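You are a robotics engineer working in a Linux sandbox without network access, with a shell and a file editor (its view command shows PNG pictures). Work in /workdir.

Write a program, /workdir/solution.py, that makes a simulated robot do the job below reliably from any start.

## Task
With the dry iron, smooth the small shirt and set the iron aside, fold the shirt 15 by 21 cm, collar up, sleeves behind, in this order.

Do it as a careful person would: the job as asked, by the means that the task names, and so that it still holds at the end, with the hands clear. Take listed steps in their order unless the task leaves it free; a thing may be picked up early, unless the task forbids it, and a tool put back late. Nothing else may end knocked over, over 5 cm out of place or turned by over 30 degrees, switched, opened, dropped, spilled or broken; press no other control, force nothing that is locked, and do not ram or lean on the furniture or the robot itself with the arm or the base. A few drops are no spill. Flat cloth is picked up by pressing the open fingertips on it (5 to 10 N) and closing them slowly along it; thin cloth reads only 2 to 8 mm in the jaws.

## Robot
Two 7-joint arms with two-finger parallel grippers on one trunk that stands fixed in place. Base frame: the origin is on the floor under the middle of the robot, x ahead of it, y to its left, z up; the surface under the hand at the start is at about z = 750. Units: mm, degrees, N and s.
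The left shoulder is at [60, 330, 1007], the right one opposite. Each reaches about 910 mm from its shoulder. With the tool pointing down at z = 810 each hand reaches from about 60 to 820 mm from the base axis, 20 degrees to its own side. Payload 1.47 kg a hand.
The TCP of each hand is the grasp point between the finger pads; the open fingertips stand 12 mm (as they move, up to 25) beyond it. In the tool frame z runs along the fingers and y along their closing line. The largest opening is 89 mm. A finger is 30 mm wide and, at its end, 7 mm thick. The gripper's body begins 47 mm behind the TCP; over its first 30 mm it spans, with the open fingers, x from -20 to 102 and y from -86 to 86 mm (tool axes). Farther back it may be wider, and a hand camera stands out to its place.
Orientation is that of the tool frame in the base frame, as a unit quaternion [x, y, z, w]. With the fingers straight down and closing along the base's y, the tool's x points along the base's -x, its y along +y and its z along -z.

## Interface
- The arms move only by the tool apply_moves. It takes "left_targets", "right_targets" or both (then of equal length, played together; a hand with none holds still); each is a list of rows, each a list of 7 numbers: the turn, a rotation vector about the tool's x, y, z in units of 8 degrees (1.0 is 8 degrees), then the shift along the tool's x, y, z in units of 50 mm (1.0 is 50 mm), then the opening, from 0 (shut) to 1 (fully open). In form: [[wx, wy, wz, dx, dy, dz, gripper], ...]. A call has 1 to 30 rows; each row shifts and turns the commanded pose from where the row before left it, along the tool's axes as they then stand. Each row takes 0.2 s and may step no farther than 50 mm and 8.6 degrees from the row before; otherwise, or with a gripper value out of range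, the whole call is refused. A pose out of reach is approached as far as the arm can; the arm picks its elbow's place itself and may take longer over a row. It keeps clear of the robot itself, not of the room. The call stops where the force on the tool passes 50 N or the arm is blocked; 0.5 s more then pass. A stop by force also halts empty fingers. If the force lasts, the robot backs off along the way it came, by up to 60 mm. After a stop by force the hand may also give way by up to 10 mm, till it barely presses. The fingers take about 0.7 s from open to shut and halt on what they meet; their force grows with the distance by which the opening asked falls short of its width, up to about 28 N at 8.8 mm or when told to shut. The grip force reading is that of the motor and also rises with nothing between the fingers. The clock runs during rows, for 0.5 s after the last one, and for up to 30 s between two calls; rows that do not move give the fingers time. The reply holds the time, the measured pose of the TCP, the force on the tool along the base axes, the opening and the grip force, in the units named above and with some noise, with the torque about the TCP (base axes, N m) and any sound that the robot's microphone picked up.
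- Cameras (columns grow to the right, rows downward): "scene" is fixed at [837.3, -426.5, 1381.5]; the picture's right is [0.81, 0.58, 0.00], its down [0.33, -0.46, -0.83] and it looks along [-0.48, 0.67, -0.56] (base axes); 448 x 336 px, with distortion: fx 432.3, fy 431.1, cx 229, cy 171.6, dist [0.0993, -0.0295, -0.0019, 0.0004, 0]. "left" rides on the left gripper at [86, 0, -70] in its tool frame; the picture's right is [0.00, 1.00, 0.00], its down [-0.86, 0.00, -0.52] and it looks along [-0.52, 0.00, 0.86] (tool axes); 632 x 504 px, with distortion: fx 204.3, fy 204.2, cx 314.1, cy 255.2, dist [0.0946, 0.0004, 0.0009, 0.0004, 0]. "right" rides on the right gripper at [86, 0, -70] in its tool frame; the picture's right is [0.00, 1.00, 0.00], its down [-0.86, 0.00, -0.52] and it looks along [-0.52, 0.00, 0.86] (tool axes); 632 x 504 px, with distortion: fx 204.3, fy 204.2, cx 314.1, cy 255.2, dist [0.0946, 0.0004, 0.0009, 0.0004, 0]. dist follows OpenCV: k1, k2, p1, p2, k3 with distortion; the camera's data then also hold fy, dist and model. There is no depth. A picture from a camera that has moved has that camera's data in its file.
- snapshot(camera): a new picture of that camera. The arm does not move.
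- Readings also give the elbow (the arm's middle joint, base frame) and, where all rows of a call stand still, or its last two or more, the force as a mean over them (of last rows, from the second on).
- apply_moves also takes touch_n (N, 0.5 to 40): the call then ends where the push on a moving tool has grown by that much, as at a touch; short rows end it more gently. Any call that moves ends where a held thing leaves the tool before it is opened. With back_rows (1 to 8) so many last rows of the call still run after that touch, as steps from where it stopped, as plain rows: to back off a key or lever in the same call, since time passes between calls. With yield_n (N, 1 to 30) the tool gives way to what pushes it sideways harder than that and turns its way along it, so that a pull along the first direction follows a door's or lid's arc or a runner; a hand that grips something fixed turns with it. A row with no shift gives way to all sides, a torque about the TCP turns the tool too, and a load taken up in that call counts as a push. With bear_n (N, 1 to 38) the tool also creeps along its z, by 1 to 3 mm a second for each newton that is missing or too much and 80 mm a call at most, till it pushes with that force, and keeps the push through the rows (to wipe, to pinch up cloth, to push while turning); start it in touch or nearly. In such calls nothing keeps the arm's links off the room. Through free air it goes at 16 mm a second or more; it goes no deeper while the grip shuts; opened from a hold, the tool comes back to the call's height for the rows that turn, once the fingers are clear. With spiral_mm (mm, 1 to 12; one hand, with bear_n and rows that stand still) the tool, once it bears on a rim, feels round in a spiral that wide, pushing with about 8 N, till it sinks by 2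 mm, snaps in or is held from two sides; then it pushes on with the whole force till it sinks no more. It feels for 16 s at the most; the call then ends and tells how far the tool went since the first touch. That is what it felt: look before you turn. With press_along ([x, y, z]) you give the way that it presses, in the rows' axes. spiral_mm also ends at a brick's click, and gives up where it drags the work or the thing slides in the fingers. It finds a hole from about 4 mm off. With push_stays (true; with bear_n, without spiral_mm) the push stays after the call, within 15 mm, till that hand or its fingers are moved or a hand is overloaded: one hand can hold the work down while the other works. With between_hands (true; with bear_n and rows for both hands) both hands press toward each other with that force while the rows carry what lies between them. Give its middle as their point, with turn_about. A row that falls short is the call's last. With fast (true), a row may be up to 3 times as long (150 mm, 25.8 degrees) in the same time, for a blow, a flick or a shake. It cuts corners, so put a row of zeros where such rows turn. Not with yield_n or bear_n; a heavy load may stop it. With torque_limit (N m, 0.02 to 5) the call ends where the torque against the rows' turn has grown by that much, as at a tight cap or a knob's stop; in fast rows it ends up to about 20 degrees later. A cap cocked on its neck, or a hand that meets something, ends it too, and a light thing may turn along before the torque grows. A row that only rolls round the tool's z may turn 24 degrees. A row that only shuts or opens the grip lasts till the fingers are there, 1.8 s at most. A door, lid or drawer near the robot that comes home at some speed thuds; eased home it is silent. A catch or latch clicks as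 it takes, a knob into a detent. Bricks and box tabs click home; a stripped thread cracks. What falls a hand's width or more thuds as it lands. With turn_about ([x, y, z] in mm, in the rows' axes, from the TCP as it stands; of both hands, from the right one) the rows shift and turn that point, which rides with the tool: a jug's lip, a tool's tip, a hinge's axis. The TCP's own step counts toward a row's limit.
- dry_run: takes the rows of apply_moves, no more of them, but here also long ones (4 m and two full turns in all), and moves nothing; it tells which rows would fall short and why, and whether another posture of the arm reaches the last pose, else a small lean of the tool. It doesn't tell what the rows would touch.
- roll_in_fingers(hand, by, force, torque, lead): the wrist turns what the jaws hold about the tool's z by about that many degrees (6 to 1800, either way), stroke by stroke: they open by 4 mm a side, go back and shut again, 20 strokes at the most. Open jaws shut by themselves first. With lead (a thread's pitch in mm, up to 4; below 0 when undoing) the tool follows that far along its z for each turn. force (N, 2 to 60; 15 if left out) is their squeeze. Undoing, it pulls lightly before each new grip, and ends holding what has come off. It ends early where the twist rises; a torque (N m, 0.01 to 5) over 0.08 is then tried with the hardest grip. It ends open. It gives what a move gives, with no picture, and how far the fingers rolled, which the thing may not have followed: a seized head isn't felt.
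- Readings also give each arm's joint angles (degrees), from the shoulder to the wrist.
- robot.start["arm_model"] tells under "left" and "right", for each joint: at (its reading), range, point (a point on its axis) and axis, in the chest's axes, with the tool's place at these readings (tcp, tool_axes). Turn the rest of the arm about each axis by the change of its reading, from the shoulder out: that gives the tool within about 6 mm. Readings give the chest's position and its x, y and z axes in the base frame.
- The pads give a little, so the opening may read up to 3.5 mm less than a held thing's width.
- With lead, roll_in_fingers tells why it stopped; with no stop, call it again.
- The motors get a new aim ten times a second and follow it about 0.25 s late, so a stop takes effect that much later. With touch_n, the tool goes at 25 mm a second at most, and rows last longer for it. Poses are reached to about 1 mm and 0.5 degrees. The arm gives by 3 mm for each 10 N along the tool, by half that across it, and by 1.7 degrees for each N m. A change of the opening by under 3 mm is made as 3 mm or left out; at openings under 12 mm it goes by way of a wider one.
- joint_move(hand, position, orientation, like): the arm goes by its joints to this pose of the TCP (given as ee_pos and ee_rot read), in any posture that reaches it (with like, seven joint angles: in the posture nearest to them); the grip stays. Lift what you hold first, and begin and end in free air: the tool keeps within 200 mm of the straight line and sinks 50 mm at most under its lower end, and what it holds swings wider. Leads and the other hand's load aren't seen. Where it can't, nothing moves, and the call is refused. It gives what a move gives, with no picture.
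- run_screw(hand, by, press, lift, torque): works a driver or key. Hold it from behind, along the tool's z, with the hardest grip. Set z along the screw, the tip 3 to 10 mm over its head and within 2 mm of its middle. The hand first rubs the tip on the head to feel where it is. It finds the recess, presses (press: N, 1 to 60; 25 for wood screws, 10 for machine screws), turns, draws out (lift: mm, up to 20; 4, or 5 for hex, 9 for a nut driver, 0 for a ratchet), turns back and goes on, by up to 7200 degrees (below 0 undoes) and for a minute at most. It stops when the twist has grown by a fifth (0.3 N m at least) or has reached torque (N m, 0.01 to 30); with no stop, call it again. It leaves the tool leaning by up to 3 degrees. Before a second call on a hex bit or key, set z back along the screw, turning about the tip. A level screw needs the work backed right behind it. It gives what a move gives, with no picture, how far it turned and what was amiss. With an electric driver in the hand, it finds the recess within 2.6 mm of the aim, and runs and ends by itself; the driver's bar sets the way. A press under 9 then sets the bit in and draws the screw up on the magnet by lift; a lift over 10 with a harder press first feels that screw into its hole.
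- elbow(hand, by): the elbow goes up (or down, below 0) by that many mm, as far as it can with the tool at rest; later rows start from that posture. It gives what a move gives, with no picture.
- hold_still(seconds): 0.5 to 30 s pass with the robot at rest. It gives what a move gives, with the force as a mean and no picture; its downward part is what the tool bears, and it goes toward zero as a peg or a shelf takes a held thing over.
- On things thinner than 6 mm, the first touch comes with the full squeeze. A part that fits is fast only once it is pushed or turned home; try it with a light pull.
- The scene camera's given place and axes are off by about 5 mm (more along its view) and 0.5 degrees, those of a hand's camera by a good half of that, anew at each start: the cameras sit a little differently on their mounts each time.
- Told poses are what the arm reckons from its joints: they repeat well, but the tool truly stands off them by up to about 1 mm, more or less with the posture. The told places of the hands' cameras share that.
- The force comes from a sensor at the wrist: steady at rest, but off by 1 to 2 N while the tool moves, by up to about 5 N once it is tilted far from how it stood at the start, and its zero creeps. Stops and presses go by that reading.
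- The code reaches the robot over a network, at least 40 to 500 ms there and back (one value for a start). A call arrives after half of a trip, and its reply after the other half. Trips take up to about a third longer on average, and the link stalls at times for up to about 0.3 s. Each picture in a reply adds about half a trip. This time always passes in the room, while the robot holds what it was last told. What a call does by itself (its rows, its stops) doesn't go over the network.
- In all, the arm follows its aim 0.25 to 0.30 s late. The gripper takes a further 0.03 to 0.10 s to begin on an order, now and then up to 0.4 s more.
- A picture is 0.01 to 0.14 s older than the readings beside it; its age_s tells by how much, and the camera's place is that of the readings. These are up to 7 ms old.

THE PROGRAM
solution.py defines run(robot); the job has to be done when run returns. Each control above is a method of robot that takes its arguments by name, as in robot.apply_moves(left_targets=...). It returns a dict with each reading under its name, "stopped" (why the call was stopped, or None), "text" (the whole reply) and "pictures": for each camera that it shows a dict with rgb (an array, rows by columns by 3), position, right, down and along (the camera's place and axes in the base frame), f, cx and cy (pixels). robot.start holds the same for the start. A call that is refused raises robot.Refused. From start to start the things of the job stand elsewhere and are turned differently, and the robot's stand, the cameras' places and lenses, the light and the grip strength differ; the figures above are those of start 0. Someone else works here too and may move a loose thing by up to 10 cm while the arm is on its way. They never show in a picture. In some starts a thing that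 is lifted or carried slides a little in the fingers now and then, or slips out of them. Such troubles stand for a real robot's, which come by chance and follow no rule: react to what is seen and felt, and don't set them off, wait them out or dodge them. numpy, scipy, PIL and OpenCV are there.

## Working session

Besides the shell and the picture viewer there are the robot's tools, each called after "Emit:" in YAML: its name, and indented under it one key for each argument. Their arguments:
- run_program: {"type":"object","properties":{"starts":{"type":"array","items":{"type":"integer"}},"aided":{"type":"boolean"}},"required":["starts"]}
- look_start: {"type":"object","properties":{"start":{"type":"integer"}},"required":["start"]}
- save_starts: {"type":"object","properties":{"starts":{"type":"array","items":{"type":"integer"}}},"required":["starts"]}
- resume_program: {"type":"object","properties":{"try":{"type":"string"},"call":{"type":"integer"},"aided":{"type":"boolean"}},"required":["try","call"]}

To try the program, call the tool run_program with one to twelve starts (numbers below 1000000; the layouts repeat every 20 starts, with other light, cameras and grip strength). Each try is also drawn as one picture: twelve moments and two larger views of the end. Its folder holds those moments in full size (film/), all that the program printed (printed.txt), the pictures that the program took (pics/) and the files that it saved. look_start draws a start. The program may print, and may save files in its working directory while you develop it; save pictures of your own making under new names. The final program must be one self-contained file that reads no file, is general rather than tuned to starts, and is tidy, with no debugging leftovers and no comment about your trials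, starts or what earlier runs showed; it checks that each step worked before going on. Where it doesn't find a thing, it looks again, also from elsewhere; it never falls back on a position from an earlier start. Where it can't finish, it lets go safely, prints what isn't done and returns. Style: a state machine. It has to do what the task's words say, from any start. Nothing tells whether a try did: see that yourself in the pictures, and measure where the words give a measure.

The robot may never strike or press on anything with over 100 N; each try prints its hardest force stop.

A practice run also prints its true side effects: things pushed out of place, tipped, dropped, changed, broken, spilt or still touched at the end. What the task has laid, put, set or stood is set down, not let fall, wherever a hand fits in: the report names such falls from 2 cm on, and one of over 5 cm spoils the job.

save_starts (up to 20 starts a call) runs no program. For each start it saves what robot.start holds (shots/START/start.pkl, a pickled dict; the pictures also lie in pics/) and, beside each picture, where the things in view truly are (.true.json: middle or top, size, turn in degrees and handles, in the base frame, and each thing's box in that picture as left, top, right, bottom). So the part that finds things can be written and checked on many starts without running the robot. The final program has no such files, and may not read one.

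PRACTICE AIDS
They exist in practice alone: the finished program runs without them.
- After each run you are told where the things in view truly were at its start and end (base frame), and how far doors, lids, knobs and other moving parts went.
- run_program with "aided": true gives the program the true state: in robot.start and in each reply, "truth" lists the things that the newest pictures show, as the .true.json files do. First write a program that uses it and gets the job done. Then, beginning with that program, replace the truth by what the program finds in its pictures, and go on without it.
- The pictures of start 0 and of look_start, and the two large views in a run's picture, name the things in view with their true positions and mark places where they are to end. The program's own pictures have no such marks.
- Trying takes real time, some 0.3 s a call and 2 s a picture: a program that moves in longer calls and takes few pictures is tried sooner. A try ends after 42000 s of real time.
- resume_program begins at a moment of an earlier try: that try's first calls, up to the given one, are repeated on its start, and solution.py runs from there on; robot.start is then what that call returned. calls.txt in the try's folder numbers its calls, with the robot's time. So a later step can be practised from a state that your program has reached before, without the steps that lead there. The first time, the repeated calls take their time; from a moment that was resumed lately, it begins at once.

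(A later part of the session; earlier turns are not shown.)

Emit:
run_program:
  starts: [0,2,3,4,5,6,11,13,15,17,18,201]
  aided: true

```text
start 0: the program ran to its end; ended at 183 s after 91 calls; force stops 0; side effects: none; picture: runs/013_start0/film.png
truly, at the start (base frame, mm): dry iron middle [618.0, 350.0, 816.0], turned 0.0 degrees; small shirt middle [498.0, -21.0, 752.0], its own corners (two of the hem, then the upper outer ends) [[651.0, 159.0, 751.0], [699.0, -144.0, 751.0], [352.0, -177.0, 753.0], [311.0, 83.0, 753.0]], the middle of its top edge [299.0, -52.0, 756.0], 100% lying open; socket switch middle [568.0, 472.0, 797.0], turned to 11.0 degrees (shut -11.0, open 11.0); heat dial of the iron middle [666.0, 352.0, 876.0], turned to 270.0 degrees (shut 0.0, open 270.0); iron plug middle [635.0, 472.0, 800.0], turned 0.0 degrees; iron rest middle [618.0, 350.0, 755.0], turned -88.0 degrees; plastic hanger middle [750.0, 658.0, 1147.0], turned -90.0 degrees; handkerchief middle [626.0, -376.0, 751.0], its own corners [[501.0, -245.0, 751.0], [492.0, -483.0, 752.0], [734.0, -496.0, 752.0], [744.0, -259.0, 751.0]], 100% lying open
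truly, at the end (base frame, mm): dry iron middle [599.0, 306.0, 816.0], turned 3.0 degrees; small shirt middle [508.0, 7.0, 752.0], its own corners (two of the hem, then the upper outer ends) [[336.0, 160.0, 751.0], [638.0, 202.0, 752.0], [657.0, -139.0, 751.0], [400.0, -174.0, 751.0]], the middle of its top edge [532.0, -189.0, 756.0], 100% lying open; heat dial of the iron middle [647.0, 306.0, 876.0], turned to 270.0 degrees (shut 0.0, open 270.0); iron rest middle [618.0, 352.0, 755.0], turned -89.0 degrees; socket switch middle [568.0, 472.0, 797.0], turned to 11.0 degrees (shut -11.0, open 11.0); iron plug middle [635.0, 472.0, 800.0], turned 0.0 degrees; ironing basin middle [369.0, -535.0, 780.0], turned -91.0 degrees; water spray bottle middle [565.0, -715.0, 862.0], turned 180.0 degrees; yellow duster middle [564.0, -600.0, 753.0], its own corners [[495.0, -526.0, 753.0], [492.0, -664.0, 754.0], [629.0, -672.0, 753.0], [632.0, -534.0, 755.0]], 100% lying open; handkerchief middle [626.0, -376.0, 751.0], its own corners [[501.0, -245.0, 751.0], [492.0, -483.0, 752.0], [734.0, -496.0, 752.0], [744.0, -259.0, 751.0]], 100% lying open; iron cord middle [940.0, 361.0, 707.0]
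truly, parts that move: socket switch turns from -11 (shut) to 11 (open) degrees: 11 at the start, 11 to 11 on the way, 11 at the end; heat dial of the iron turns from 0 (shut) to 270 (open) degrees: 270 at the start, 270 to 270 on the way, 270 at the end
put_iron: the left hand fell short of its goal
take_iron: the left hand fell short of its goal
take_iron: the left hand fell short of its goal
take_iron: the left hand fell short of its goal
take_iron: the left hand fell short of its goal
Giving up at take_iron.
give_up: the left hand fell short of its goal
Not done: smoothing the shirt.
Not done: setting the iron aside.
Not done: folding the sides in.
Not done: folding the shirt to size.

start 2: the program ran to its end; ended at 259 s after 119 calls; force stops 0; side effects: none; picture: runs/013_start2/film.png
truly, at the start (base frame, mm): dry iron middle [568.0, 250.0, 816.0], turned 0.0 degrees; small shirt middle [448.0, -120.0, 752.0], its own corners (two of the hem, then the upper outer ends) [[632.0, 27.0, 751.0], [621.0, -280.0, 752.0], [275.0, -245.0, 753.0], [284.0, 17.0, 753.0]], the middle of its top edge [247.0, -113.0, 756.0], 100% lying open; heat dial of the iron middle [616.0, 252.0, 876.0], turned to 270.0 degrees (shut 0.0, open 270.0); socket switch middle [518.0, 372.0, 797.0], turned to 11.0 degrees (shut -11.0, open 11.0); iron plug middle [585.0, 372.0, 800.0], turned 0.0 degrees; iron rest middle [568.0, 250.0, 755.0], turned -88.0 degrees
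truly, at the end (base frame, mm): dry iron middle [567.0, 250.0, 816.0], turned 1.0 degrees; small shirt middle [573.0, -59.0, 752.0], its own corners (two of the hem, then the upper outer ends) [[375.0, 58.0, 751.0], [661.0, 160.0, 752.0], [749.0, -173.0, 751.0], [503.0, -258.0, 752.0]], the middle of its top edge [637.0, -248.0, 756.0], 100% lying open; ironing basin middle [313.0, -640.0, 780.0], turned -95.0 degrees; socket switch middle [518.0, 372.0, 797.0], turned to 11.0 degrees (shut -11.0, open 11.0); handkerchief middle [576.0, -476.0, 751.0], its own corners [[451.0, -345.0, 751.0], [442.0, -583.0, 752.0], [684.0, -596.0, 752.0], [694.0, -359.0, 751.0]], 100% lying open; yellow duster middle [514.0, -700.0, 753.0], its own corners [[445.0, -626.0, 753.0], [442.0, -764.0, 754.0], [579.0, -772.0, 753.0], [582.0, -634.0, 755.0]], 100% lying open; iron plug middle [585.0, 372.0, 800.0], turned 0.0 degrees; water spray bottle middle [515.0, -815.0, 862.0], turned 180.0 degrees; heat dial of the iron middle [614.0, 252.0, 876.0], turned to 270.0 degrees (shut 0.0, open 270.0); iron rest middle [565.0, 257.0, 755.0], turned -91.0 degrees; plastic hanger middle [700.0, 558.0, 1147.0], turned -90.0 degrees
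truly, parts that move: heat dial of the iron turns from 0 (shut) to 270 (open) degrees: 270 at the start, 270 to 270 on the way, 270 at the end; socket switch turns from -11 (shut) to 11 (open) degrees: 11 at the start, 11 to 11 on the way, 11 at the end
Giving up at align_shirt.
Not done: smoothing the shirt.
Not done: setting the iron aside.
Not done: folding the sides in.
Not done: folding the shirt to size.

start 3: the program ran to its end; ended at 162 s after 93 calls; force stops 0; side effects: none; picture: runs/013_start3/film.png
truly, at the start (base frame, mm): dry iron middle [718.0, 350.0, 816.0], turned 0.0 degrees; small shirt middle [598.0, -20.0, 752.0], its own corners (two of the hem, then the upper outer ends) [[791.0, 116.0, 751.0], [761.0, -190.0, 751.0], [418.0, -134.0, 753.0], [443.0, 127.0, 754.0]], the middle of its top edge [398.0, 0.0, 756.0], 100% lying open; socket switch middle [668.0, 472.0, 797.0], turned to 11.0 degrees (shut -11.0, open 11.0); heat dial of the iron middle [766.0, 352.0, 876.0], turned to 270.0 degrees (shut 0.0, open 270.0)
truly, at the end (base frame, mm): dry iron middle [719.0, 350.0, 816.0], turned 1.0 degrees; small shirt middle [763.0, -1.0, 752.0], its own corners (two of the hem, then the upper outer ends) [[610.0, 178.0, 751.0], [915.0, 179.0, 751.0], [893.0, -168.0, 751.0], [636.0, -169.0, 751.0]], the middle of its top edge [763.0, -200.0, 756.0], 100% lying open; ironing basin middle [464.0, -502.0, 780.0], turned -86.0 degrees; water spray bottle middle [665.0, -715.0, 862.0], turned 180.0 degrees; yellow duster middle [664.0, -600.0, 753.0], its own corners [[595.0, -526.0, 753.0], [592.0, -664.0, 754.0], [729.0, -672.0, 753.0], [732.0, -534.0, 755.0]], 100% lying open; water spray bottle trigger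 middle [696.0, -715.0, 930.0], turned to -0.0 degrees (shut 0.0, open 20.0)
truly, parts that move: socket switch turns from -11 (shut) to 11 (open) degrees: 11 at the start, 11 to 11 on the way, 11 at the end; heat dial of the iron turns from 0 (shut) to 270 (open) degrees: 270 at the start, 270 to 270 on the way, 270 at the end; water spray bottle trigger turns from 0 (shut) to 20 (open) degrees: -0 at the start, -0 to -0 on the way, -0 at the end
turn_shirt: the shirt has been moved
Giving up at align_shirt.
Not done: smoothing the shirt.
Not done: setting the iron aside.
Not done: folding the sides in.
Not done: folding the shirt to size.

start 4: the program ran to its end; ended at 242 s after 107 calls; force stops 0; side effects: none; picture: runs/013_start4/film.png
truly, at the start (base frame, mm): dry iron middle [668.0, 301.0, 816.0], turned 0.0 degrees; small shirt middle [548.0, -71.0, 752.0], its own corners (two of the hem, then the upper outer ends) [[694.0, 115.0, 751.0], [754.0, -186.0, 751.0], [409.0, -232.0, 753.0], [357.0, 25.0, 754.0]], the middle of its top edge [351.0, -110.0, 756.0], 100% lying open; socket switch middle [618.0, 422.0, 797.0], turned to 11.0 degrees (shut -11.0, open 11.0); heat dial of the iron middle [716.0, 302.0, 876.0], turned to 270.0 degrees (shut 0.0, open 270.0); iron plug middle [685.0, 422.0, 800.0], turned 0.0 degrees; iron rest middle [668.0, 300.0, 755.0], turned -88.0 degrees
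truly, at the end (base frame, mm): dry iron middle [668.0, 302.0, 816.0], turned -1.0 degrees; small shirt middle [589.0, -53.0, 752.0], its own corners (two of the hem, then the upper outer ends) [[427.0, 111.0, 751.0], [732.0, 134.0, 752.0], [729.0, -211.0, 751.0], [470.0, -225.0, 751.0]], the middle of its top edge [600.0, -249.0, 756.0], 100% lying open; ironing basin middle [409.0, -580.0, 780.0], turned -93.0 degrees; socket switch middle [618.0, 422.0, 797.0], turned to 11.0 degrees (shut -11.0, open 11.0); yellow duster middle [614.0, -650.0, 753.0], its own corners [[546.0, -576.0, 753.0], [542.0, -713.0, 754.0], [679.0, -722.0, 753.0], [683.0, -584.0, 755.0]], 100% lying open; water spray bottle middle [615.0, -765.0, 862.0], turned 180.0 degrees; water spray bottle trigger middle [646.0, -765.0, 930.0], turned to -0.0 degrees (shut 0.0, open 20.0); handkerchief middle [676.0, -426.0, 751.0], its own corners [[551.0, -295.0, 751.0], [542.0, -533.0, 752.0], [785.0, -546.0, 752.0], [794.0, -308.0, 751.0]], 100% lying open
truly, parts that move: socket switch turns from -11 (shut) to 11 (open) degrees: 11 at the start, 11 to 11 on the way, 11 at the end; heat dial of the iron turns from 0 (shut) to 270 (open) degrees: 270 at the start, 270 to 270 on the way, 270 at the end; water spray bottle trigger turns from 0 (shut) to 20 (open) degrees: -0 at the start, -0 to -0 on the way, -0 at the end
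Giving up at align_shirt.
Not done: folding the sides in.
Not done: folding the shirt to size.

start 5: the program ran to its end; ended at 242 s after 125 calls; force stops 0; side effects: none; picture: runs/013_start5/film.png
truly, at the start (base frame, mm): dry iron middle [768.0, 250.0, 816.0], turned 0.0 degrees; small shirt middle [654.0, -120.0, 752.0], its own corners (two of the hem, then the upper outer ends) [[509.0, -306.0, 751.0], [447.0, -5.0, 751.0], [792.0, 43.0, 754.0], [845.0, -215.0, 754.0]], the middle of its top edge [850.0, -79.0, 756.0], 100% lying open
truly, at the end (base frame, mm): dry iron middle [770.0, 248.0, 816.0], turned 0.0 degrees; small shirt middle [723.0, -97.0, 752.0], its own corners (two of the hem, then the upper outer ends) [[571.0, 81.0, 751.0], [873.0, 84.0, 751.0], [855.0, -261.0, 751.0], [594.0, -266.0, 752.0]], the middle of its top edge [724.0, -296.0, 756.0], 100% lying open; ironing basin middle [512.0, -628.0, 780.0], turned -88.0 degrees
truly, parts that move: heat dial of the iron turns from 0 (shut) to 270 (open) degrees: 270 at the start, 270 to 270 on the way, 270 at the end; socket switch turns from -11 (shut) to 11 (open) degrees: 11 at the start, 11 to 11 on the way, 11 at the end
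smooth: the left hand fell short of its goal
smooth: the left hand fell short of its goal
smooth: the left hand fell short of its goal
take_iron: a move was stopped: stopped in row 4 (left hand): the held thing left the tool; the commanded pose is now the measured one
turn_shirt: the shirt has been moved
Giving up at take_iron.
Not done: smoothing the shirt.
Not done: setting the iron aside.
Not done: folding the sides in.
Not done: folding the shirt to size.

start 6: the program ran to its end; ended at 288 s after 124 calls; force stops 0; side effects: none; picture: runs/013_start6/film.png
truly, at the start (base frame, mm): dry iron middle [768.0, 400.0, 816.0], turned 0.0 degrees; small shirt middle [648.0, 30.0, 752.0], its own corners (two of the hem, then the upper outer ends) [[851.0, 150.0, 751.0], [797.0, -152.0, 751.0], [459.0, -70.0, 753.0], [505.0, 189.0, 754.0]], the middle of its top edge [450.0, 66.0, 756.0], 100% lying open
truly, at the end (base frame, mm): dry iron middle [766.0, 398.0, 816.0], turned 2.0 degrees; small shirt middle [501.0, 153.0, 763.0], its own corners (two of the hem, then the upper outer ends) [[496.0, 233.0, 765.0], [518.0, 228.0, 763.0], [508.0, 211.0, 766.0], [453.0, 187.0, 758.0]], the middle of its top edge [497.0, 265.0, 757.0], 26% lying open; ironing basin middle [517.0, -458.0, 780.0], turned -87.0 degrees
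truly, parts that move: heat dial of the iron turns from 0 (shut) to 270 (open) degrees: 270 at the start, 270 to 270 on the way, 270 at the end; socket switch turns from -11 (shut) to 11 (open) degrees: 11 at the start, 11 to 11 on the way, 11 at the end
turn_shirt: the right hand fell short of its goal
The shirt measures 149 by 233 mm.

start 11: the program ran to its end; ended at 284 s after 119 calls; force stops 0; side effects: none; picture: runs/013_start11/film.png
truly, at the start (base frame, mm): dry iron middle [668.0, 200.0, 816.0], turned 0.0 degrees; small shirt middle [548.0, -170.0, 752.0], its own corners (two of the hem, then the upper outer ends) [[727.0, -17.0, 751.0], [727.0, -324.0, 751.0], [379.0, -301.0, 753.0], [380.0, -38.0, 753.0]], the middle of its top edge [347.0, -170.0, 756.0], 100% lying open; socket switch middle [618.0, 322.0, 797.0], turned to 11.0 degrees (shut -11.0, open 11.0); heat dial of the iron middle [716.0, 202.0, 876.0], turned to 270.0 degrees (shut 0.0, open 270.0); iron plug middle [685.0, 322.0, 800.0], turned 0.0 degrees; iron rest middle [668.0, 200.0, 755.0], turned -88.0 degrees; handkerchief middle [676.0, -526.0, 751.0], its own corners [[551.0, -395.0, 751.0], [542.0, -633.0, 752.0], [784.0, -646.0, 752.0], [794.0, -409.0, 751.0]], 100% lying open
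truly, at the end (base frame, mm): dry iron middle [671.0, 200.0, 816.0], turned -1.0 degrees; small shirt middle [465.0, -58.0, 763.0], its own corners (two of the hem, then the upper outer ends) [[460.0, 17.0, 764.0], [484.0, 14.0, 762.0], [462.0, -7.0, 765.0], [459.0, 8.0, 765.0]], the middle of its top edge [464.0, 55.0, 756.0], 25% lying open; ironing basin middle [404.0, -695.0, 780.0], turned -91.0 degrees; handkerchief middle [676.0, -526.0, 751.0], its own corners [[551.0, -395.0, 751.0], [542.0, -633.0, 752.0], [784.0, -646.0, 752.0], [794.0, -409.0, 751.0]], 100% lying open
truly, parts that move: socket switch turns from -11 (shut) to 11 (open) degrees: 11 at the start, 11 to 11 on the way, 11 at the end; heat dial of the iron turns from 0 (shut) to 270 (open) degrees: 270 at the start, 270 to 270 on the way, 270 at the end
fold_in_half: the right hand fell short of its goal
The shirt measures 150 by 236 mm.
Not done: folding the shirt to size.

start 13: the program ran to its end; ended at 180 s after 91 calls; force stops 0; side effects: none; picture: runs/013_start13/film.png
truly, at the start (base frame, mm): dry iron middle [618.0, 250.0, 816.0], turned 0.0 degrees; small shirt middle [504.0, -120.0, 752.0], its own corners (two of the hem, then the upper outer ends) [[333.0, -284.0, 751.0], [315.0, 23.0, 751.0], [663.0, 21.0, 753.0], [679.0, -241.0, 754.0]], the middle of its top edge [704.0, -108.0, 756.0], 100% lying open; socket switch middle [568.0, 372.0, 797.0], turned to 11.0 degrees (shut -11.0, open 11.0); heat dial of the iron middle [666.0, 252.0, 876.0], turned to 270.0 degrees (shut 0.0, open 270.0); iron plug middle [635.0, 372.0, 800.0], turned 0.0 degrees; iron rest middle [618.0, 250.0, 755.0], turned -88.0 degrees
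truly, at the end (base frame, mm): dry iron middle [610.0, 251.0, 816.0], turned -1.0 degrees; small shirt middle [475.0, -140.0, 752.0], its own corners (two of the hem, then the upper outer ends) [[281.0, -18.0, 751.0], [573.0, 74.0, 752.0], [644.0, -263.0, 751.0], [395.0, -333.0, 751.0]], the middle of its top edge [527.0, -330.0, 756.0], 100% lying open; ironing basin middle [365.0, -636.0, 780.0], turned -92.0 degrees; socket switch middle [568.0, 372.0, 797.0], turned to 11.0 degrees (shut -11.0, open 11.0); handkerchief middle [626.0, -476.0, 751.0], its own corners [[501.0, -345.0, 751.0], [492.0, -583.0, 752.0], [734.0, -596.0, 752.0], [744.0, -359.0, 751.0]], 100% lying open; yellow duster middle [564.0, -700.0, 753.0], its own corners [[495.0, -626.0, 753.0], [492.0, -764.0, 754.0], [629.0, -772.0, 753.0], [632.0, -634.0, 755.0]], 100% lying open; iron plug middle [635.0, 372.0, 800.0], turned 0.0 degrees; water spray bottle middle [565.0, -815.0, 862.0], turned 180.0 degrees
truly, parts that move: socket switch turns from -11 (shut) to 11 (open) degrees: 11 at the start, 11 to 11 on the way, 11 at the end; heat dial of the iron turns from 0 (shut) to 270 (open) degrees: 270 at the start, 270 to 270 on the way, 270 at the end
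Giving up at align_shirt.
Not done: smoothing the shirt.
Not done: setting the iron aside.
Not done: folding the sides in.
Not done: folding the shirt to size.

start 15: the program ran to its end; ended at 203 s after 89 calls; force stops 0; side effects: none; picture: runs/013_start15/film.png
truly, at the start (base frame, mm): dry iron middle [718.0, 401.0, 816.0], turned 0.0 degrees; small shirt middle [604.0, 31.0, 752.0], its own corners (two of the hem, then the upper outer ends) [[445.0, -145.0, 751.0], [406.0, 160.0, 751.0], [753.0, 183.0, 752.0], [787.0, -78.0, 753.0]], the middle of its top edge [803.0, 56.0, 756.0], 100% lying open; socket switch middle [668.0, 522.0, 797.0], turned to 11.0 degrees (shut -11.0, open 11.0); heat dial of the iron middle [766.0, 402.0, 876.0], turned to 270.0 degrees (shut 0.0, open 270.0); iron plug middle [735.0, 522.0, 800.0], turned 0.0 degrees; iron rest middle [718.0, 400.0, 755.0], turned -88.0 degrees
truly, at the end (base frame, mm): dry iron middle [710.0, 399.0, 816.0], turned 2.0 degrees; small shirt middle [577.0, 11.0, 752.0], its own corners (two of the hem, then the upper outer ends) [[380.0, 123.0, 751.0], [665.0, 231.0, 752.0], [749.0, -107.0, 751.0], [504.0, -183.0, 751.0]], the middle of its top edge [634.0, -177.0, 756.0], 99% lying open; ironing basin middle [458.0, -502.0, 780.0], turned -91.0 degrees; yellow duster middle [664.0, -550.0, 753.0], its own corners [[596.0, -476.0, 753.0], [592.0, -613.0, 754.0], [729.0, -622.0, 753.0], [733.0, -484.0, 755.0]], 100% lying open; socket switch middle [668.0, 522.0, 797.0], turned to 11.0 degrees (shut -11.0, open 11.0)
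truly, parts that move: socket switch turns from -11 (shut) to 11 (open) degrees: 11 at the start, 11 to 11 on the way, 11 at the end; heat dial of the iron turns from 0 (shut) to 270 (open) degrees: 270 at the start, 270 to 270 on the way, 270 at the end
Giving up at align_shirt.
Not done: smoothing the shirt.
Not done: setting the iron aside.
Not done: folding the sides in.
Not done: folding the shirt to size.

start 17: the program ran to its end; ended at 260 s after 121 calls; force stops 0; side effects: none; picture: runs/013_start17/film.png
truly, at the start (base frame, mm): dry iron middle [718.0, 400.0, 816.0], turned 0.0 degrees; small shirt middle [598.0, 30.0, 752.0], its own corners (two of the hem, then the upper outer ends) [[792.0, 164.0, 751.0], [760.0, -141.0, 751.0], [417.0, -83.0, 753.0], [445.0, 179.0, 754.0]], the middle of its top edge [398.0, 51.0, 756.0], 100% lying open; socket switch middle [668.0, 522.0, 797.0], turned to 11.0 degrees (shut -11.0, open 11.0); heat dial of the iron middle [766.0, 402.0, 876.0], turned to 270.0 degrees (shut 0.0, open 270.0); iron plug middle [735.0, 522.0, 800.0], turned 0.0 degrees; iron rest middle [718.0, 400.0, 755.0], turned -88.0 degrees
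truly, at the end (base frame, mm): dry iron middle [716.0, 404.0, 816.0], turned 0.0 degrees; small shirt middle [686.0, 64.0, 752.0], its own corners (two of the hem, then the upper outer ends) [[536.0, 234.0, 751.0], [837.0, 245.0, 752.0], [815.0, -102.0, 751.0], [555.0, -100.0, 751.0]], the middle of its top edge [684.0, -133.0, 756.0], 100% lying open; ironing basin middle [465.0, -521.0, 780.0], turned -86.0 degrees; water spray bottle middle [665.0, -665.0, 862.0], turned 180.0 degrees; water spray bottle trigger middle [696.0, -665.0, 930.0], turned to -0.0 degrees (shut 0.0, open 20.0); yellow duster middle [664.0, -550.0, 753.0], its own corners [[595.0, -476.0, 753.0], [592.0, -614.0, 754.0], [729.0, -622.0, 753.0], [733.0, -484.0, 755.0]], 100% lying open
truly, parts that move: socket switch turns from -11 (shut) to 11 (open) degrees: 11 at the start, 11 to 11 on the way, 11 at the end; heat dial of the iron turns from 0 (shut) to 270 (open) degrees: 270 at the start, 270 to 270 on the way, 270 at the end; water spray bottle trigger turns from 0 (shut) to 20 (open) degrees: -0 at the start, -0 to -0 on the way, -0 at the end
Giving up at align_shirt.
Not done: folding the sides in.
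Not done: folding the shirt to size.

start 18: the program ran to its end; ended at 265 s after 120 calls; force stops 0; side effects: none; picture: runs/013_start18/film.png
truly, at the start (base frame, mm): dry iron middle [768.0, 400.0, 816.0], turned 0.0 degrees; small shirt middle [654.0, 29.0, 752.0], its own corners (two of the hem, then the upper outer ends) [[449.0, -89.0, 751.0], [505.0, 213.0, 751.0], [843.0, 128.0, 753.0], [795.0, -130.0, 753.0]], the middle of its top edge [851.0, -7.0, 756.0], 100% lying open; heat dial of the iron middle [816.0, 402.0, 876.0], turned to 270.0 degrees (shut 0.0, open 270.0); socket switch middle [718.0, 522.0, 797.0], turned to 11.0 degrees (shut -11.0, open 11.0); iron rest middle [768.0, 400.0, 755.0], turned -88.0 degrees
truly, at the end (base frame, mm): dry iron middle [769.0, 402.0, 816.0], turned -3.0 degrees; small shirt middle [500.0, 134.0, 761.0], its own corners (two of the hem, then the upper outer ends) [[493.0, 211.0, 765.0], [521.0, 208.0, 758.0], [505.0, 202.0, 765.0], [491.0, 202.0, 766.0]], the middle of its top edge [492.0, 249.0, 757.0], 27% lying open; ironing basin middle [506.0, -473.0, 780.0], turned -88.0 degrees
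truly, parts that move: heat dial of the iron turns from 0 (shut) to 270 (open) degrees: 270 at the start, 270 to 270 on the way, 270 at the end; socket switch turns from -11 (shut) to 11 (open) degrees: 11 at the start, 11 to 11 on the way, 11 at the end
The shirt measures 149 by 239 mm.
Not done: folding the shirt to size.

start 201: the program ran to its end; ended at 173 s after 91 calls; force stops 0; side effects: none; picture: runs/013_start201/film.png
truly, at the start (base frame, mm): dry iron middle [618.0, 300.0, 816.0], turned 0.0 degrees; small shirt middle [504.0, -70.0, 752.0], its own corners (two of the hem, then the upper outer ends) [[347.0, -247.0, 751.0], [305.0, 57.0, 752.0], [652.0, 84.0, 753.0], [688.0, -176.0, 754.0]], the middle of its top edge [702.0, -42.0, 756.0], 100% lying open; heat dial of the iron middle [666.0, 302.0, 876.0], turned to 270.0 degrees (shut 0.0, open 270.0); socket switch middle [568.0, 422.0, 797.0], turned to 11.0 degrees (shut -11.0, open 11.0); iron plug middle [635.0, 422.0, 800.0], turned 0.0 degrees; iron rest middle [618.0, 300.0, 755.0], turned -88.0 degrees; plastic hanger middle [790.0, 608.0, 1147.0], turned -90.0 degrees
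truly, at the end (base frame, mm): dry iron middle [605.0, 280.0, 816.0], turned 0.0 degrees; small shirt middle [467.0, -75.0, 752.0], its own corners (two of the hem, then the upper outer ends) [[278.0, 54.0, 751.0], [572.0, 135.0, 752.0], [630.0, -207.0, 751.0], [383.0, -263.0, 751.0]], the middle of its top edge [510.0, -266.0, 756.0], 100% lying open; heat dial of the iron middle [653.0, 281.0, 876.0], turned to 270.0 degrees (shut 0.0, open 270.0); iron rest middle [618.0, 300.0, 755.0], turned -88.0 degrees; socket switch middle [568.0, 422.0, 797.0], turned to 11.0 degrees (shut -11.0, open 11.0); iron plug middle [635.0, 422.0, 800.0], turned 0.0 degrees; ironing basin middle [364.0, -577.0, 780.0], turned -94.0 degrees; yellow duster middle [564.0, -650.0, 753.0], its own corners [[495.0, -576.0, 753.0], [492.0, -714.0, 754.0], [629.0, -722.0, 753.0], [632.0, -584.0, 755.0]], 100% lying open; water spray bottle middle [565.0, -765.0, 862.0], turned 180.0 degrees; handkerchief middle [626.0, -426.0, 751.0], its own corners [[501.0, -295.0, 751.0], [492.0, -533.0, 752.0], [734.0, -546.0, 752.0], [744.0, -309.0, 751.0]], 100% lying open; iron cord middle [938.0, 305.0, 710.0]
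truly, parts that move: heat dial of the iron turns from 0 (shut) to 270 (open) degrees: 270 at the start, 270 to 270 on the way, 270 at the end; socket switch turns from -11 (shut) to 11 (open) degrees: 11 at the start, 11 to 11 on the way, 11 at the end
put_iron: the left hand fell short of its goal
take_iron: the left hand fell short of its goal
take_iron: the left hand fell short of its goal
take_iron: the left hand fell short of its goal
take_iron: the left hand fell short of its goal
Giving up at take_iron.
give_up: the left hand fell short of its goal
Not done: smoothing the shirt.
Not done: setting the iron aside.
Not done: folding the sides in.
Not done: folding the shirt to size.
```

```bash
cd /workdir; for d in runs/013_start*; do n=${d##*start}; cp $d/pics.pkl data/r13_$n.pkl; cp $d/log.txt data/r13_$n.txt; done; ls runs/013_start0; cut -c1-230 data/r13_0.txt | head -90
```

```text
calls.txt
film
film.png
log.txt
pics
pics.pkl
printed.txt
solution.py
== locate_shirt real 0
  1 t4.6 join L[280,480,1000] F[0.1,0.1,0.2] g88.8 q[-33,-43,-1,147,-1,76,-34] I[594, 352, 861] y0 t0
  2 t9.5 join R[410,-70,1050] F[0.4,-0.6,1.0] g88.8 q[46,-25,0,136,-29,50,61] I[594, 352, 861] y0 t0
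  3 t9.5 snap r_3_locate_shirt I[594, 352, 861] y0 t0
   -> shirt ((502-20j), (-171.2)) iron None S-174,-154,1 -175,153,1 173,132,3 173,-131,3 206,0,6 top777 I[594, 352, 861] y0 t0
== align_shirt real 24
  4 t11.8 appl L[280,480,1000] F[0.0,0.2,-0.1] g88.8 R[383,46,986] F[0.8,-0.3,1.8] g88.8 S-174,-154,1 -175,153,1 173,132,3 173,-131,3 206,0,6 top777 I[594, 352, 861] y0 t0
  5 t11.8 snap r_5_align_shirt S-174,-154,1 -175,153,1 173,132,3 173,-131,3 206,0,6 top777 I[594, 352, 861] y0 t0
  6 t14.1 appl L[280,480,999] F[0.0,0.1,0.0] g88.8 R[329,-126,984] F[0.1,-0.2,0.9] g88.8 S-174,-154,1 -175,153,1 173,132,3 173,-131,3 206,0,6 top777 I[594, 352, 861] y0 t0
  7 t14.1 snap r_7_align_shirt S-174,-154,1 -175,153,1 173,132,3 173,-131,3 206,0,6 top777 I[594, 352, 861] y0 t0
  8 t17.0 appl L[280,480,1000] F[0.1,0.1,-0.1] g88.8 R[423,-180,985] F[-0.4,0.2,0.6] g88.8 S-174,-154,1 -175,153,1 173,132,3 173,-131,3 206,0,6 top777 I[594, 352, 861] y0 t0
  9 t17.0 snap r_9_align_shirt S-174,-154,1 -175,153,1 173,132,3 173,-131,3 206,0,6 top777 I[594, 352, 861] y0 t0
   -> shirt ((501-20j), (-171.1)) iron None S-176,-153,1 -176,153,1 172,132,3 172,-131,3 205,1,6 top777 I[594, 352, 861] y0 t0
== turn_shirt real 46
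  10 t20.4 join R[390,-127,950] F[0.1,-0.3,0.0] g88.8 q[30,-15,2,135,0,60,72] S-176,-153,1 -176,153,1 172,132,3 172,-131,3 205,1,6 top777 I[594, 352, 861] y0 t0
  11 t22.4 join L[547,144,950] F[-0.1,0.2,0.2] g88.8 q[-12,13,36,107,-9,63,-13] S-176,-153,1 -176,153,1 172,132,3 172,-131,3 205,1,6 top777 I[594, 352, 861] y0 t0
  12 t24.0 appl L[546,101,866] F[-0.5,0.2,0.1] g88.8 R[390,-82,866] F[0.0,0.1,0.1] g88.8 S-176,-153,1 -176,153,1 172,132,3 172,-131,3 205,1,6 top777 I[594, 352, 861] y0 t0
  13 t24.0 snap l_13_turn_shirt S-176,-153,1 -176,153,1 172,132,3 172,-131,3 205,1,6 top777 I[594, 352, 861] y0 t0
  14 t24.0 snap r_14_turn_shirt S-176,-153,1 -176,153,1 172,132,3 172,-131,3 205,1,6 top777 I[594, 352, 861] y0 t0
  15 t26.3 appl L[546,100,805] F[0.2,0.1,0.3] g36.0 R[390,-83,806] F[0.0,-0.2,0.0] g36.0 S-176,-153,1 -176,153,1 172,132,3 172,-131,3 205,1,6 top777 I[594, 352, 861] y0 t0
  16 t27.6 appl L[546,101,779] F[0.0,0.0,0.0] g36.0 R[389,-82,779] F[-0.1,-0.2,0.0] g36.0 S-176,-153,1 -176,153,1 172,132,3 172,-131,3 205,1,6 top777 I[594, 352, 861] y0 t0
  17 t31.9 appl L[389,68,777] F[0.4,0.3,2.4] g36.0 R[548,-116,777] F[-0.6,-0.4,2.8] g36.0 S118,-222,1 -184,-170,2 -107,167,1 151,124,3 27,178,6 top778 I[594, 352, 861] y0 t0
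  18 t33.6 appl L[389,67,924] F[0.0,0.2,-0.3] g36.0 R[547,-116,924] F[-0.1,0.0,-0.1] g36.0 S118,-222,1 -184,-170,1 -107,167,1 151,124,2 27,178,6 top779 I[594, 352, 861] y0 t0
   -> shirt ((501-20j), (-171.1)) iron None S118,-222,1 -184,-170,1 -107,167,1 151,124,2 27,178,6 top779 I[594, 352, 861] y0 t0
== align_shirt real 269
  19 t37.1 appl L[281,480,998] F[0.1,0.1,-0.1] g88.8 R[381,45,984] F[0.7,-0.4,1.0] g88.8 S118,-222,1 -184,-170,1 -107,167,1 151,124,2 27,178,6 top779 I[594, 352, 861] y0 t0
  20 t37.1 snap r_20_align_shirt S118,-222,1 -184,-170,1 -107,167,1 151,124,2 27,178,6 top779 I[594, 352, 861] y0 t0
  21 t40.1 appl L[279,480,1000] F[0.1,0.2,-0.1] g88.8 R[330,-124,985] F[0.4,-0.5,0.8] g88.8 S118,-222,1 -184,-170,1 -107,167,1 151,124,2 27,178,6 top779 I[594, 352, 861] y0 t0
  22 t40.1 snap r_22_align_shirt S118,-222,1 -184,-170,1 -107,167,1 151,124,2 27,178,6 top779 I[594, 352, 861] y0 t0
  23 t43.1 appl L[280,480,1000] F[0.0,0.3,0.2] g88.8 R[422,-181,984] F[-0.3,-0.9,0.5] g88.8 S118,-222,1 -184,-170,1 -107,167,1 151,124,2 27,178,6 top779 I[594, 352, 861] y0 t0
  24 t43.1 snap r_24_align_shirt S118,-222,1 -184,-170,1 -107,167,1 151,124,2 27,178,6 top779 I[594, 352, 861] y0 t0
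   -> shirt ((500+4j), (-90.1)) iron None S-176,-151,1 -173,156,1 172,133,1 171,-129,2 204,2,6 top779 I[594, 352, 861] y0 t0
== locate_iron real 300
  25 t46.6 join R[320,-500,1000] F[0.1,-0.2,0.4] g88.8 q[-36,-44,-2,152,8,60,-42] S-176,-151,1 -173,156,1 172,133,1 171,-129,2 204,2,6 top779 I[594, 352, 861] y0 t0
  26 t48.5 join L[520,330,1070] F[0.2,0.2,-0.4] g88.8 q[-3,-26,2,137,2,38,-1] S-176,-151,1 -173,156,1 172,133,1 171,-129,2 204,2,6 top779 I[594, 352, 861] y0 t0
  27 t48.5 snap l_27_locate_iron S-176,-151,1 -173,156,1 172,133,1 171,-129,2 204,2,6 top779 I[594, 352, 861] y0 t0
  28 t54.0 join L[591,358,1000] F[0.2,0.0,-0.1] g88.8 q[-62,26,71,97,-25,76,-168] S-176,-151,1 -173,156,1 172,133,1 171,-129,2 204,2,6 top779 I[594, 352, 861] y0 t0
   -> shirt ((500+4j), (-90.1)) iron ((591+356j), (-2)) S-176,-151,1 -173,156,1 172,133,1 171,-129,2 204,2,6 top779 I[594, 352, 861] y0 t0
== take_iron real 329
  29 t55.1 appl L[591,354,923] F[0.4,-0.3,0.6] g88.8 S-176,-151,1 -173,156,1 172,133,1 171,-129,2 204,2,6 top779 I[594, 352, 861] y0 t0
  30 t55.1 snap l_30_take_iron S-176,-151,1 -173,156,1 172,133,1 171,-129,2 204,2,6 top779 I[594, 352, 861] y0 t0
  31 t57.6 appl L[590,354,852] F[-0.1,-0.1,0.3] g64.4 S-176,-151,1 -173,156,1 172,133,1 171,-129,2 204,2,6 top779 I[594, 352, 861] y0 t0
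  32 t59.1 appl L[590,353,853] F[2.5,0.1,0.0] g28.0 S-176,-151,1 -173,156,1 172,133,1 171,-129,2 204,2,6 top779 I[594, 353, 861] y0 t0
  33 t60.4 appl L[590,353,886] F[0.5,0.2,-8.7] g28.0 S-176,-151,1 -173,156,1 172,133,1 171,-129,2 204,2,6 top779 I[593, 354, 893] y0 t0
   -> shirt ((500+4j), (-90.1)) iron ((590+353j), (0)) S-176,-151,1 -173,156,1 172,133,1 171,-129,2 204,2,6 top779 I[593, 354, 893] y0 t0
== smooth real 352
  34 t66.0 appl L[501,52,887] F[1.0,0.5,-8.8] g28.0 S-176,-151,1 -173,156,1 172,133,1 171,-129,2 204,2,6 top779 I[498, 55, 895] y138 t0
  35 t66.0 snap l_35_smooth S-176,-151,1 -173,156,1 172,133,1 171,-129,2 204,2,6 top779 I[498, 55, 895] y138 t0
  36 t67.6 appl L[500,52,861] F[0.5,0.0,-8.5] g28.0 S-176,-151,1 -173,156,1 172,133,1 171,-129,2 204,2,6 top779 I[497, 55, 868] y138 t0
  37 t69.5 appl L[501,52,847] F[0.5,0.4,-5.9] g28.0 q[-9,25,45,114,-23,50,6] STOP stopped in row 5 (left hand): the force on the tool changed by as much as was asked; the c S-176,-151,1 -173,156,1 172,133,1 171,-129,2 204,2,6 top7
  38 t70.6 appl L[500,52,847] F[0.3,0.0,0.1] g33.6 S-176,-151,1 -173,156,1 172,133,1 171,-129,2 204,2,6 top779 I[498, 55, 854] y138 t0
  39 t72.5 appl L[501,53,849] F[0.2,0.1,-0.1] g28.0 S-176,-151,1 -173,156,1 172,133,1 171,-129,2 204,2,6 top779 I[498, 55, 854] y138 t0
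  40 t79.3 appl L[464,67,848] F[1.6,2.6,5.6] g28.0 S-176,-151,1 -174,156,1 173,133,1 172,-129,2 204,2,6 top779 I[462, 69, 853] y138 t0
  41 t86.0 appl L[582,-22,848] F[0.3,-2.1,5.6] g28.0 S-176,-151,1 -174,156,1 173,133,2 172,-129,3 204,2,6 top778 I[580, -20, 853] y138 t0
  42 t92.7 appl L[422,95,848] F[1.1,2.2,5.4] g28.0 S-175,-152,1 -174,155,2 173,133,2 172,-129,3 204,2,6 top778 I[420, 97, 853] y138 t0
  43 t99.5 appl L[373,-98,847] F[-0.9,-1.6,6.2] g28.0 S-173,-160,1 -169,147,2 172,123,1 173,-135,1 204,-7,6 top779 I[371, -95, 853] y138 t0
  44 t106.2 appl L[664,-85,847] F[-1.9,-1.5,6.5] g28.0 S-173,-160,1 -169,147,1 171,126,1 173,-134,1 204,-5,6 top779 I[662, -82, 853] y138 t0
  45 t113.0 appl L[604,181,846] F[2.0,-0.9,5.8] g28.0 S-167,-160,1 -196,145,1 143,157,1 176,-102,1 192,32,6 top779 I[602, 183, 853] y138 t0
  46 t119.7 appl L[374,43,846] F[0.2,2.8,7.7] g28.0 S-165,-160,1 -196,144,2 143,157,1 176,-101,1 192,32,6 top779 I[372, 45, 853] y138 t1
  47 t124.0 appl L[498,50,846] F[-2.3,-1.0,6.0] g28.0 S-155,-165,1 -198,137,2 143,157,1 179,-100,1 193,32,6 top780 I[496, 52, 854] y138 t0
  48 t125.6 appl L[498,50,846] F[-0.1,-0.2,-0.1] g33.6 S-155,-165,1 -198,137,2 143,157,1 179,-100,1 193,32,6 top780 I[495, 52, 854] y138 t0
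  49 t127.5 appl L[501,55,845] F[-1.0,-0.7,-0.2] g28.0 S-155,-165,1 -198,137,2 143,157,1 179,-100,1 193,32,6 top780 I[499, 56, 854] y138 t0
  50 t129.0 appl L[501,55,886] F[0.1,0.2,-9.2] g28.0 S-155,-165,1 -198,137,2 143,157,1 179,-100,1 193,32,6 top780 I[500, 56, 895] y138 t0
  51 t129.0 snap l_51_smooth S-155,-165,1 -198,137,2 143,157,1 179,-100,1 193,32,6 top780 I[500, 56, 895] y138 t0
   -> shirt ((500+4j), (-90.1)) iron ((590+353j), (0)) S-155,-165,1 -198,137,2 143,157,1 179,-100,1 193,32,6 top780 I[500, 56, 895] y138 t0
== locate_rest real 3712
  52 t131.3 appl L[498,97,885] F[0.0,0.0,-8.8] g28.0 S-155,-165,1 -198,137,2 143,157,1 179,-100,1 193,32,6 top780 I[496, 98, 893] y138 t0
  53 t131.3 snap l_53_locate_rest S-155,-165,1 -198,137,2 143,157,1 179,-100,1 193,32,6 top780 I[496, 98, 894] y138 t0
   -> shirt ((500+4j), (-90.1)) iron ((590+353j), (0)) S-155,-165,1 -198,137,2 143,157,1 179,-100,1 193,32,6 top780 I[496, 98, 894] y138 t0
== put_iron real 3739
  54 t136.7 appl L[573,307,886] F[0.8,0.0,-9.0] g28.0 TEXT left hand out of reach, approached as far as the arm can: row 20 (row 20: joint 3, 7 at its end (1 is at the shoulder); short by 5.0 mm and 3.0 degrees) S-155,-165,1 -198,
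   TROUBLE the left hand fell short of its goal
  55 t139.3 appl L[573,306,852] F[0.3,0.7,-6.9] g28.0 q[-171,-17,173,116,2,48,-176] STOP stopped in row 9 (left hand): the force on the tool changed by as much as was asked; the c S-155,-165,1 -198,137,2 143,157,1 179,-100,1 193,3
  56 t140.6 appl L[573,306,853] F[0.3,0.2,0.1] g63.6 S-155,-165,1 -198,137,2 143,157,1 179,-100,1 193,32,6 top780 I[575, 304, 861] y3 t3
  57 t141.9 appl L[573,307,922] F[-0.1,-0.1,0.1] g63.6 S-155,-165,1 -198,137,2 143,157,1 179,-100,1 193,32,6 top780 I[575, 304, 861] y3 t3
  58 t142.8 appl L[573,307,925] F[0.1,0.1,0.2] g63.6 S-155,-165,1 -198,137,2 143,157,1 179,-100,1 193,32,6 top780 I[575, 304, 861] y3 t3
== take_iron real 3861
  59 t144.3 appl L[572,306,922] F[-0.2,0.1,0.1] g88.4 S-155,-165,1 -198,137,2 143,157,1 179,-100,1 193,32,6 top780 I[575, 304, 861] y3 t3
  60 t144.3 snap l_60_take_iron S-155,-165,1 -198,137,2 143,157,1 179,-100,1 193,32,6 top780 I[575, 304, 861] y3 t3
  61 t146.9 appl L[573,305,913] F[-0.2,0.0,0.1] g76.4 TEXT left hand out of reach, approached as far as the arm can: row 1 (row 1: joint 3, 7 at its end (1 is at the shoulder); short by 9.0 mm and 2.0 degrees) S-155,-165,1 -198,13
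   TROUBLE the left hand fell short of its goal
  62 t148.0 appl L[573,305,913] F[0.1,0.3,-0.1] g63.6 S-155,-165,1 -198,137,2 143,157,1 179,-100,1 193,32,6 top780 I[575, 304, 861] y3 t3
  63 t149.0 appl L[572,305,923] F[0.0,0.2,0.2] g63.6 S-155,-165,1 -198,137,2 143,157,1 179,-100,1 193,32,6 top780 I[575, 304, 861] y3 t3
  64 t149.9 appl L[572,305,925] F[0.1,0.1,0.1] g63.6 S-155,-165,1 -198,137,2 143,157,1 179,-100,1 193,32,6 top780 I[575, 304, 861] y3 t3
== take_iron real 3883
  65 t150.8 appl L[573,305,922] F[0.4,0.2,0.2] g88.4 S-155,-165,1 -198,137,2 143,157,1 179,-100,1 193,32,6 top780 I[575, 304, 861] y3 t3
  66 t150.8 snap l_66_take_iron S-155,-165,1 -198,137,2 143,157,1 179,-100,1 193,32,6 top780 I[575, 304, 861] y3 t3
  67 t153.7 appl L[572,304,913] F[0.0,0.3,0.1] g76.4 TEXT left hand out of reach, approached as far as the arm can: row 1 (row 1: joint 3, 7 at its end (1 is at the shoulder); short by 9.0 mm and 2.0 degrees) S-155,-165,1 -198,137
   TROUBLE the left hand fell short of its goal
  68 t154.8 appl L[572,304,913] F[-0.1,0.3,0.0] g63.6 S-155,-165,1 -198,137,2 143,157,1 179,-100,1 193,32,6 top780 I[575, 304, 861] y3 t3
```

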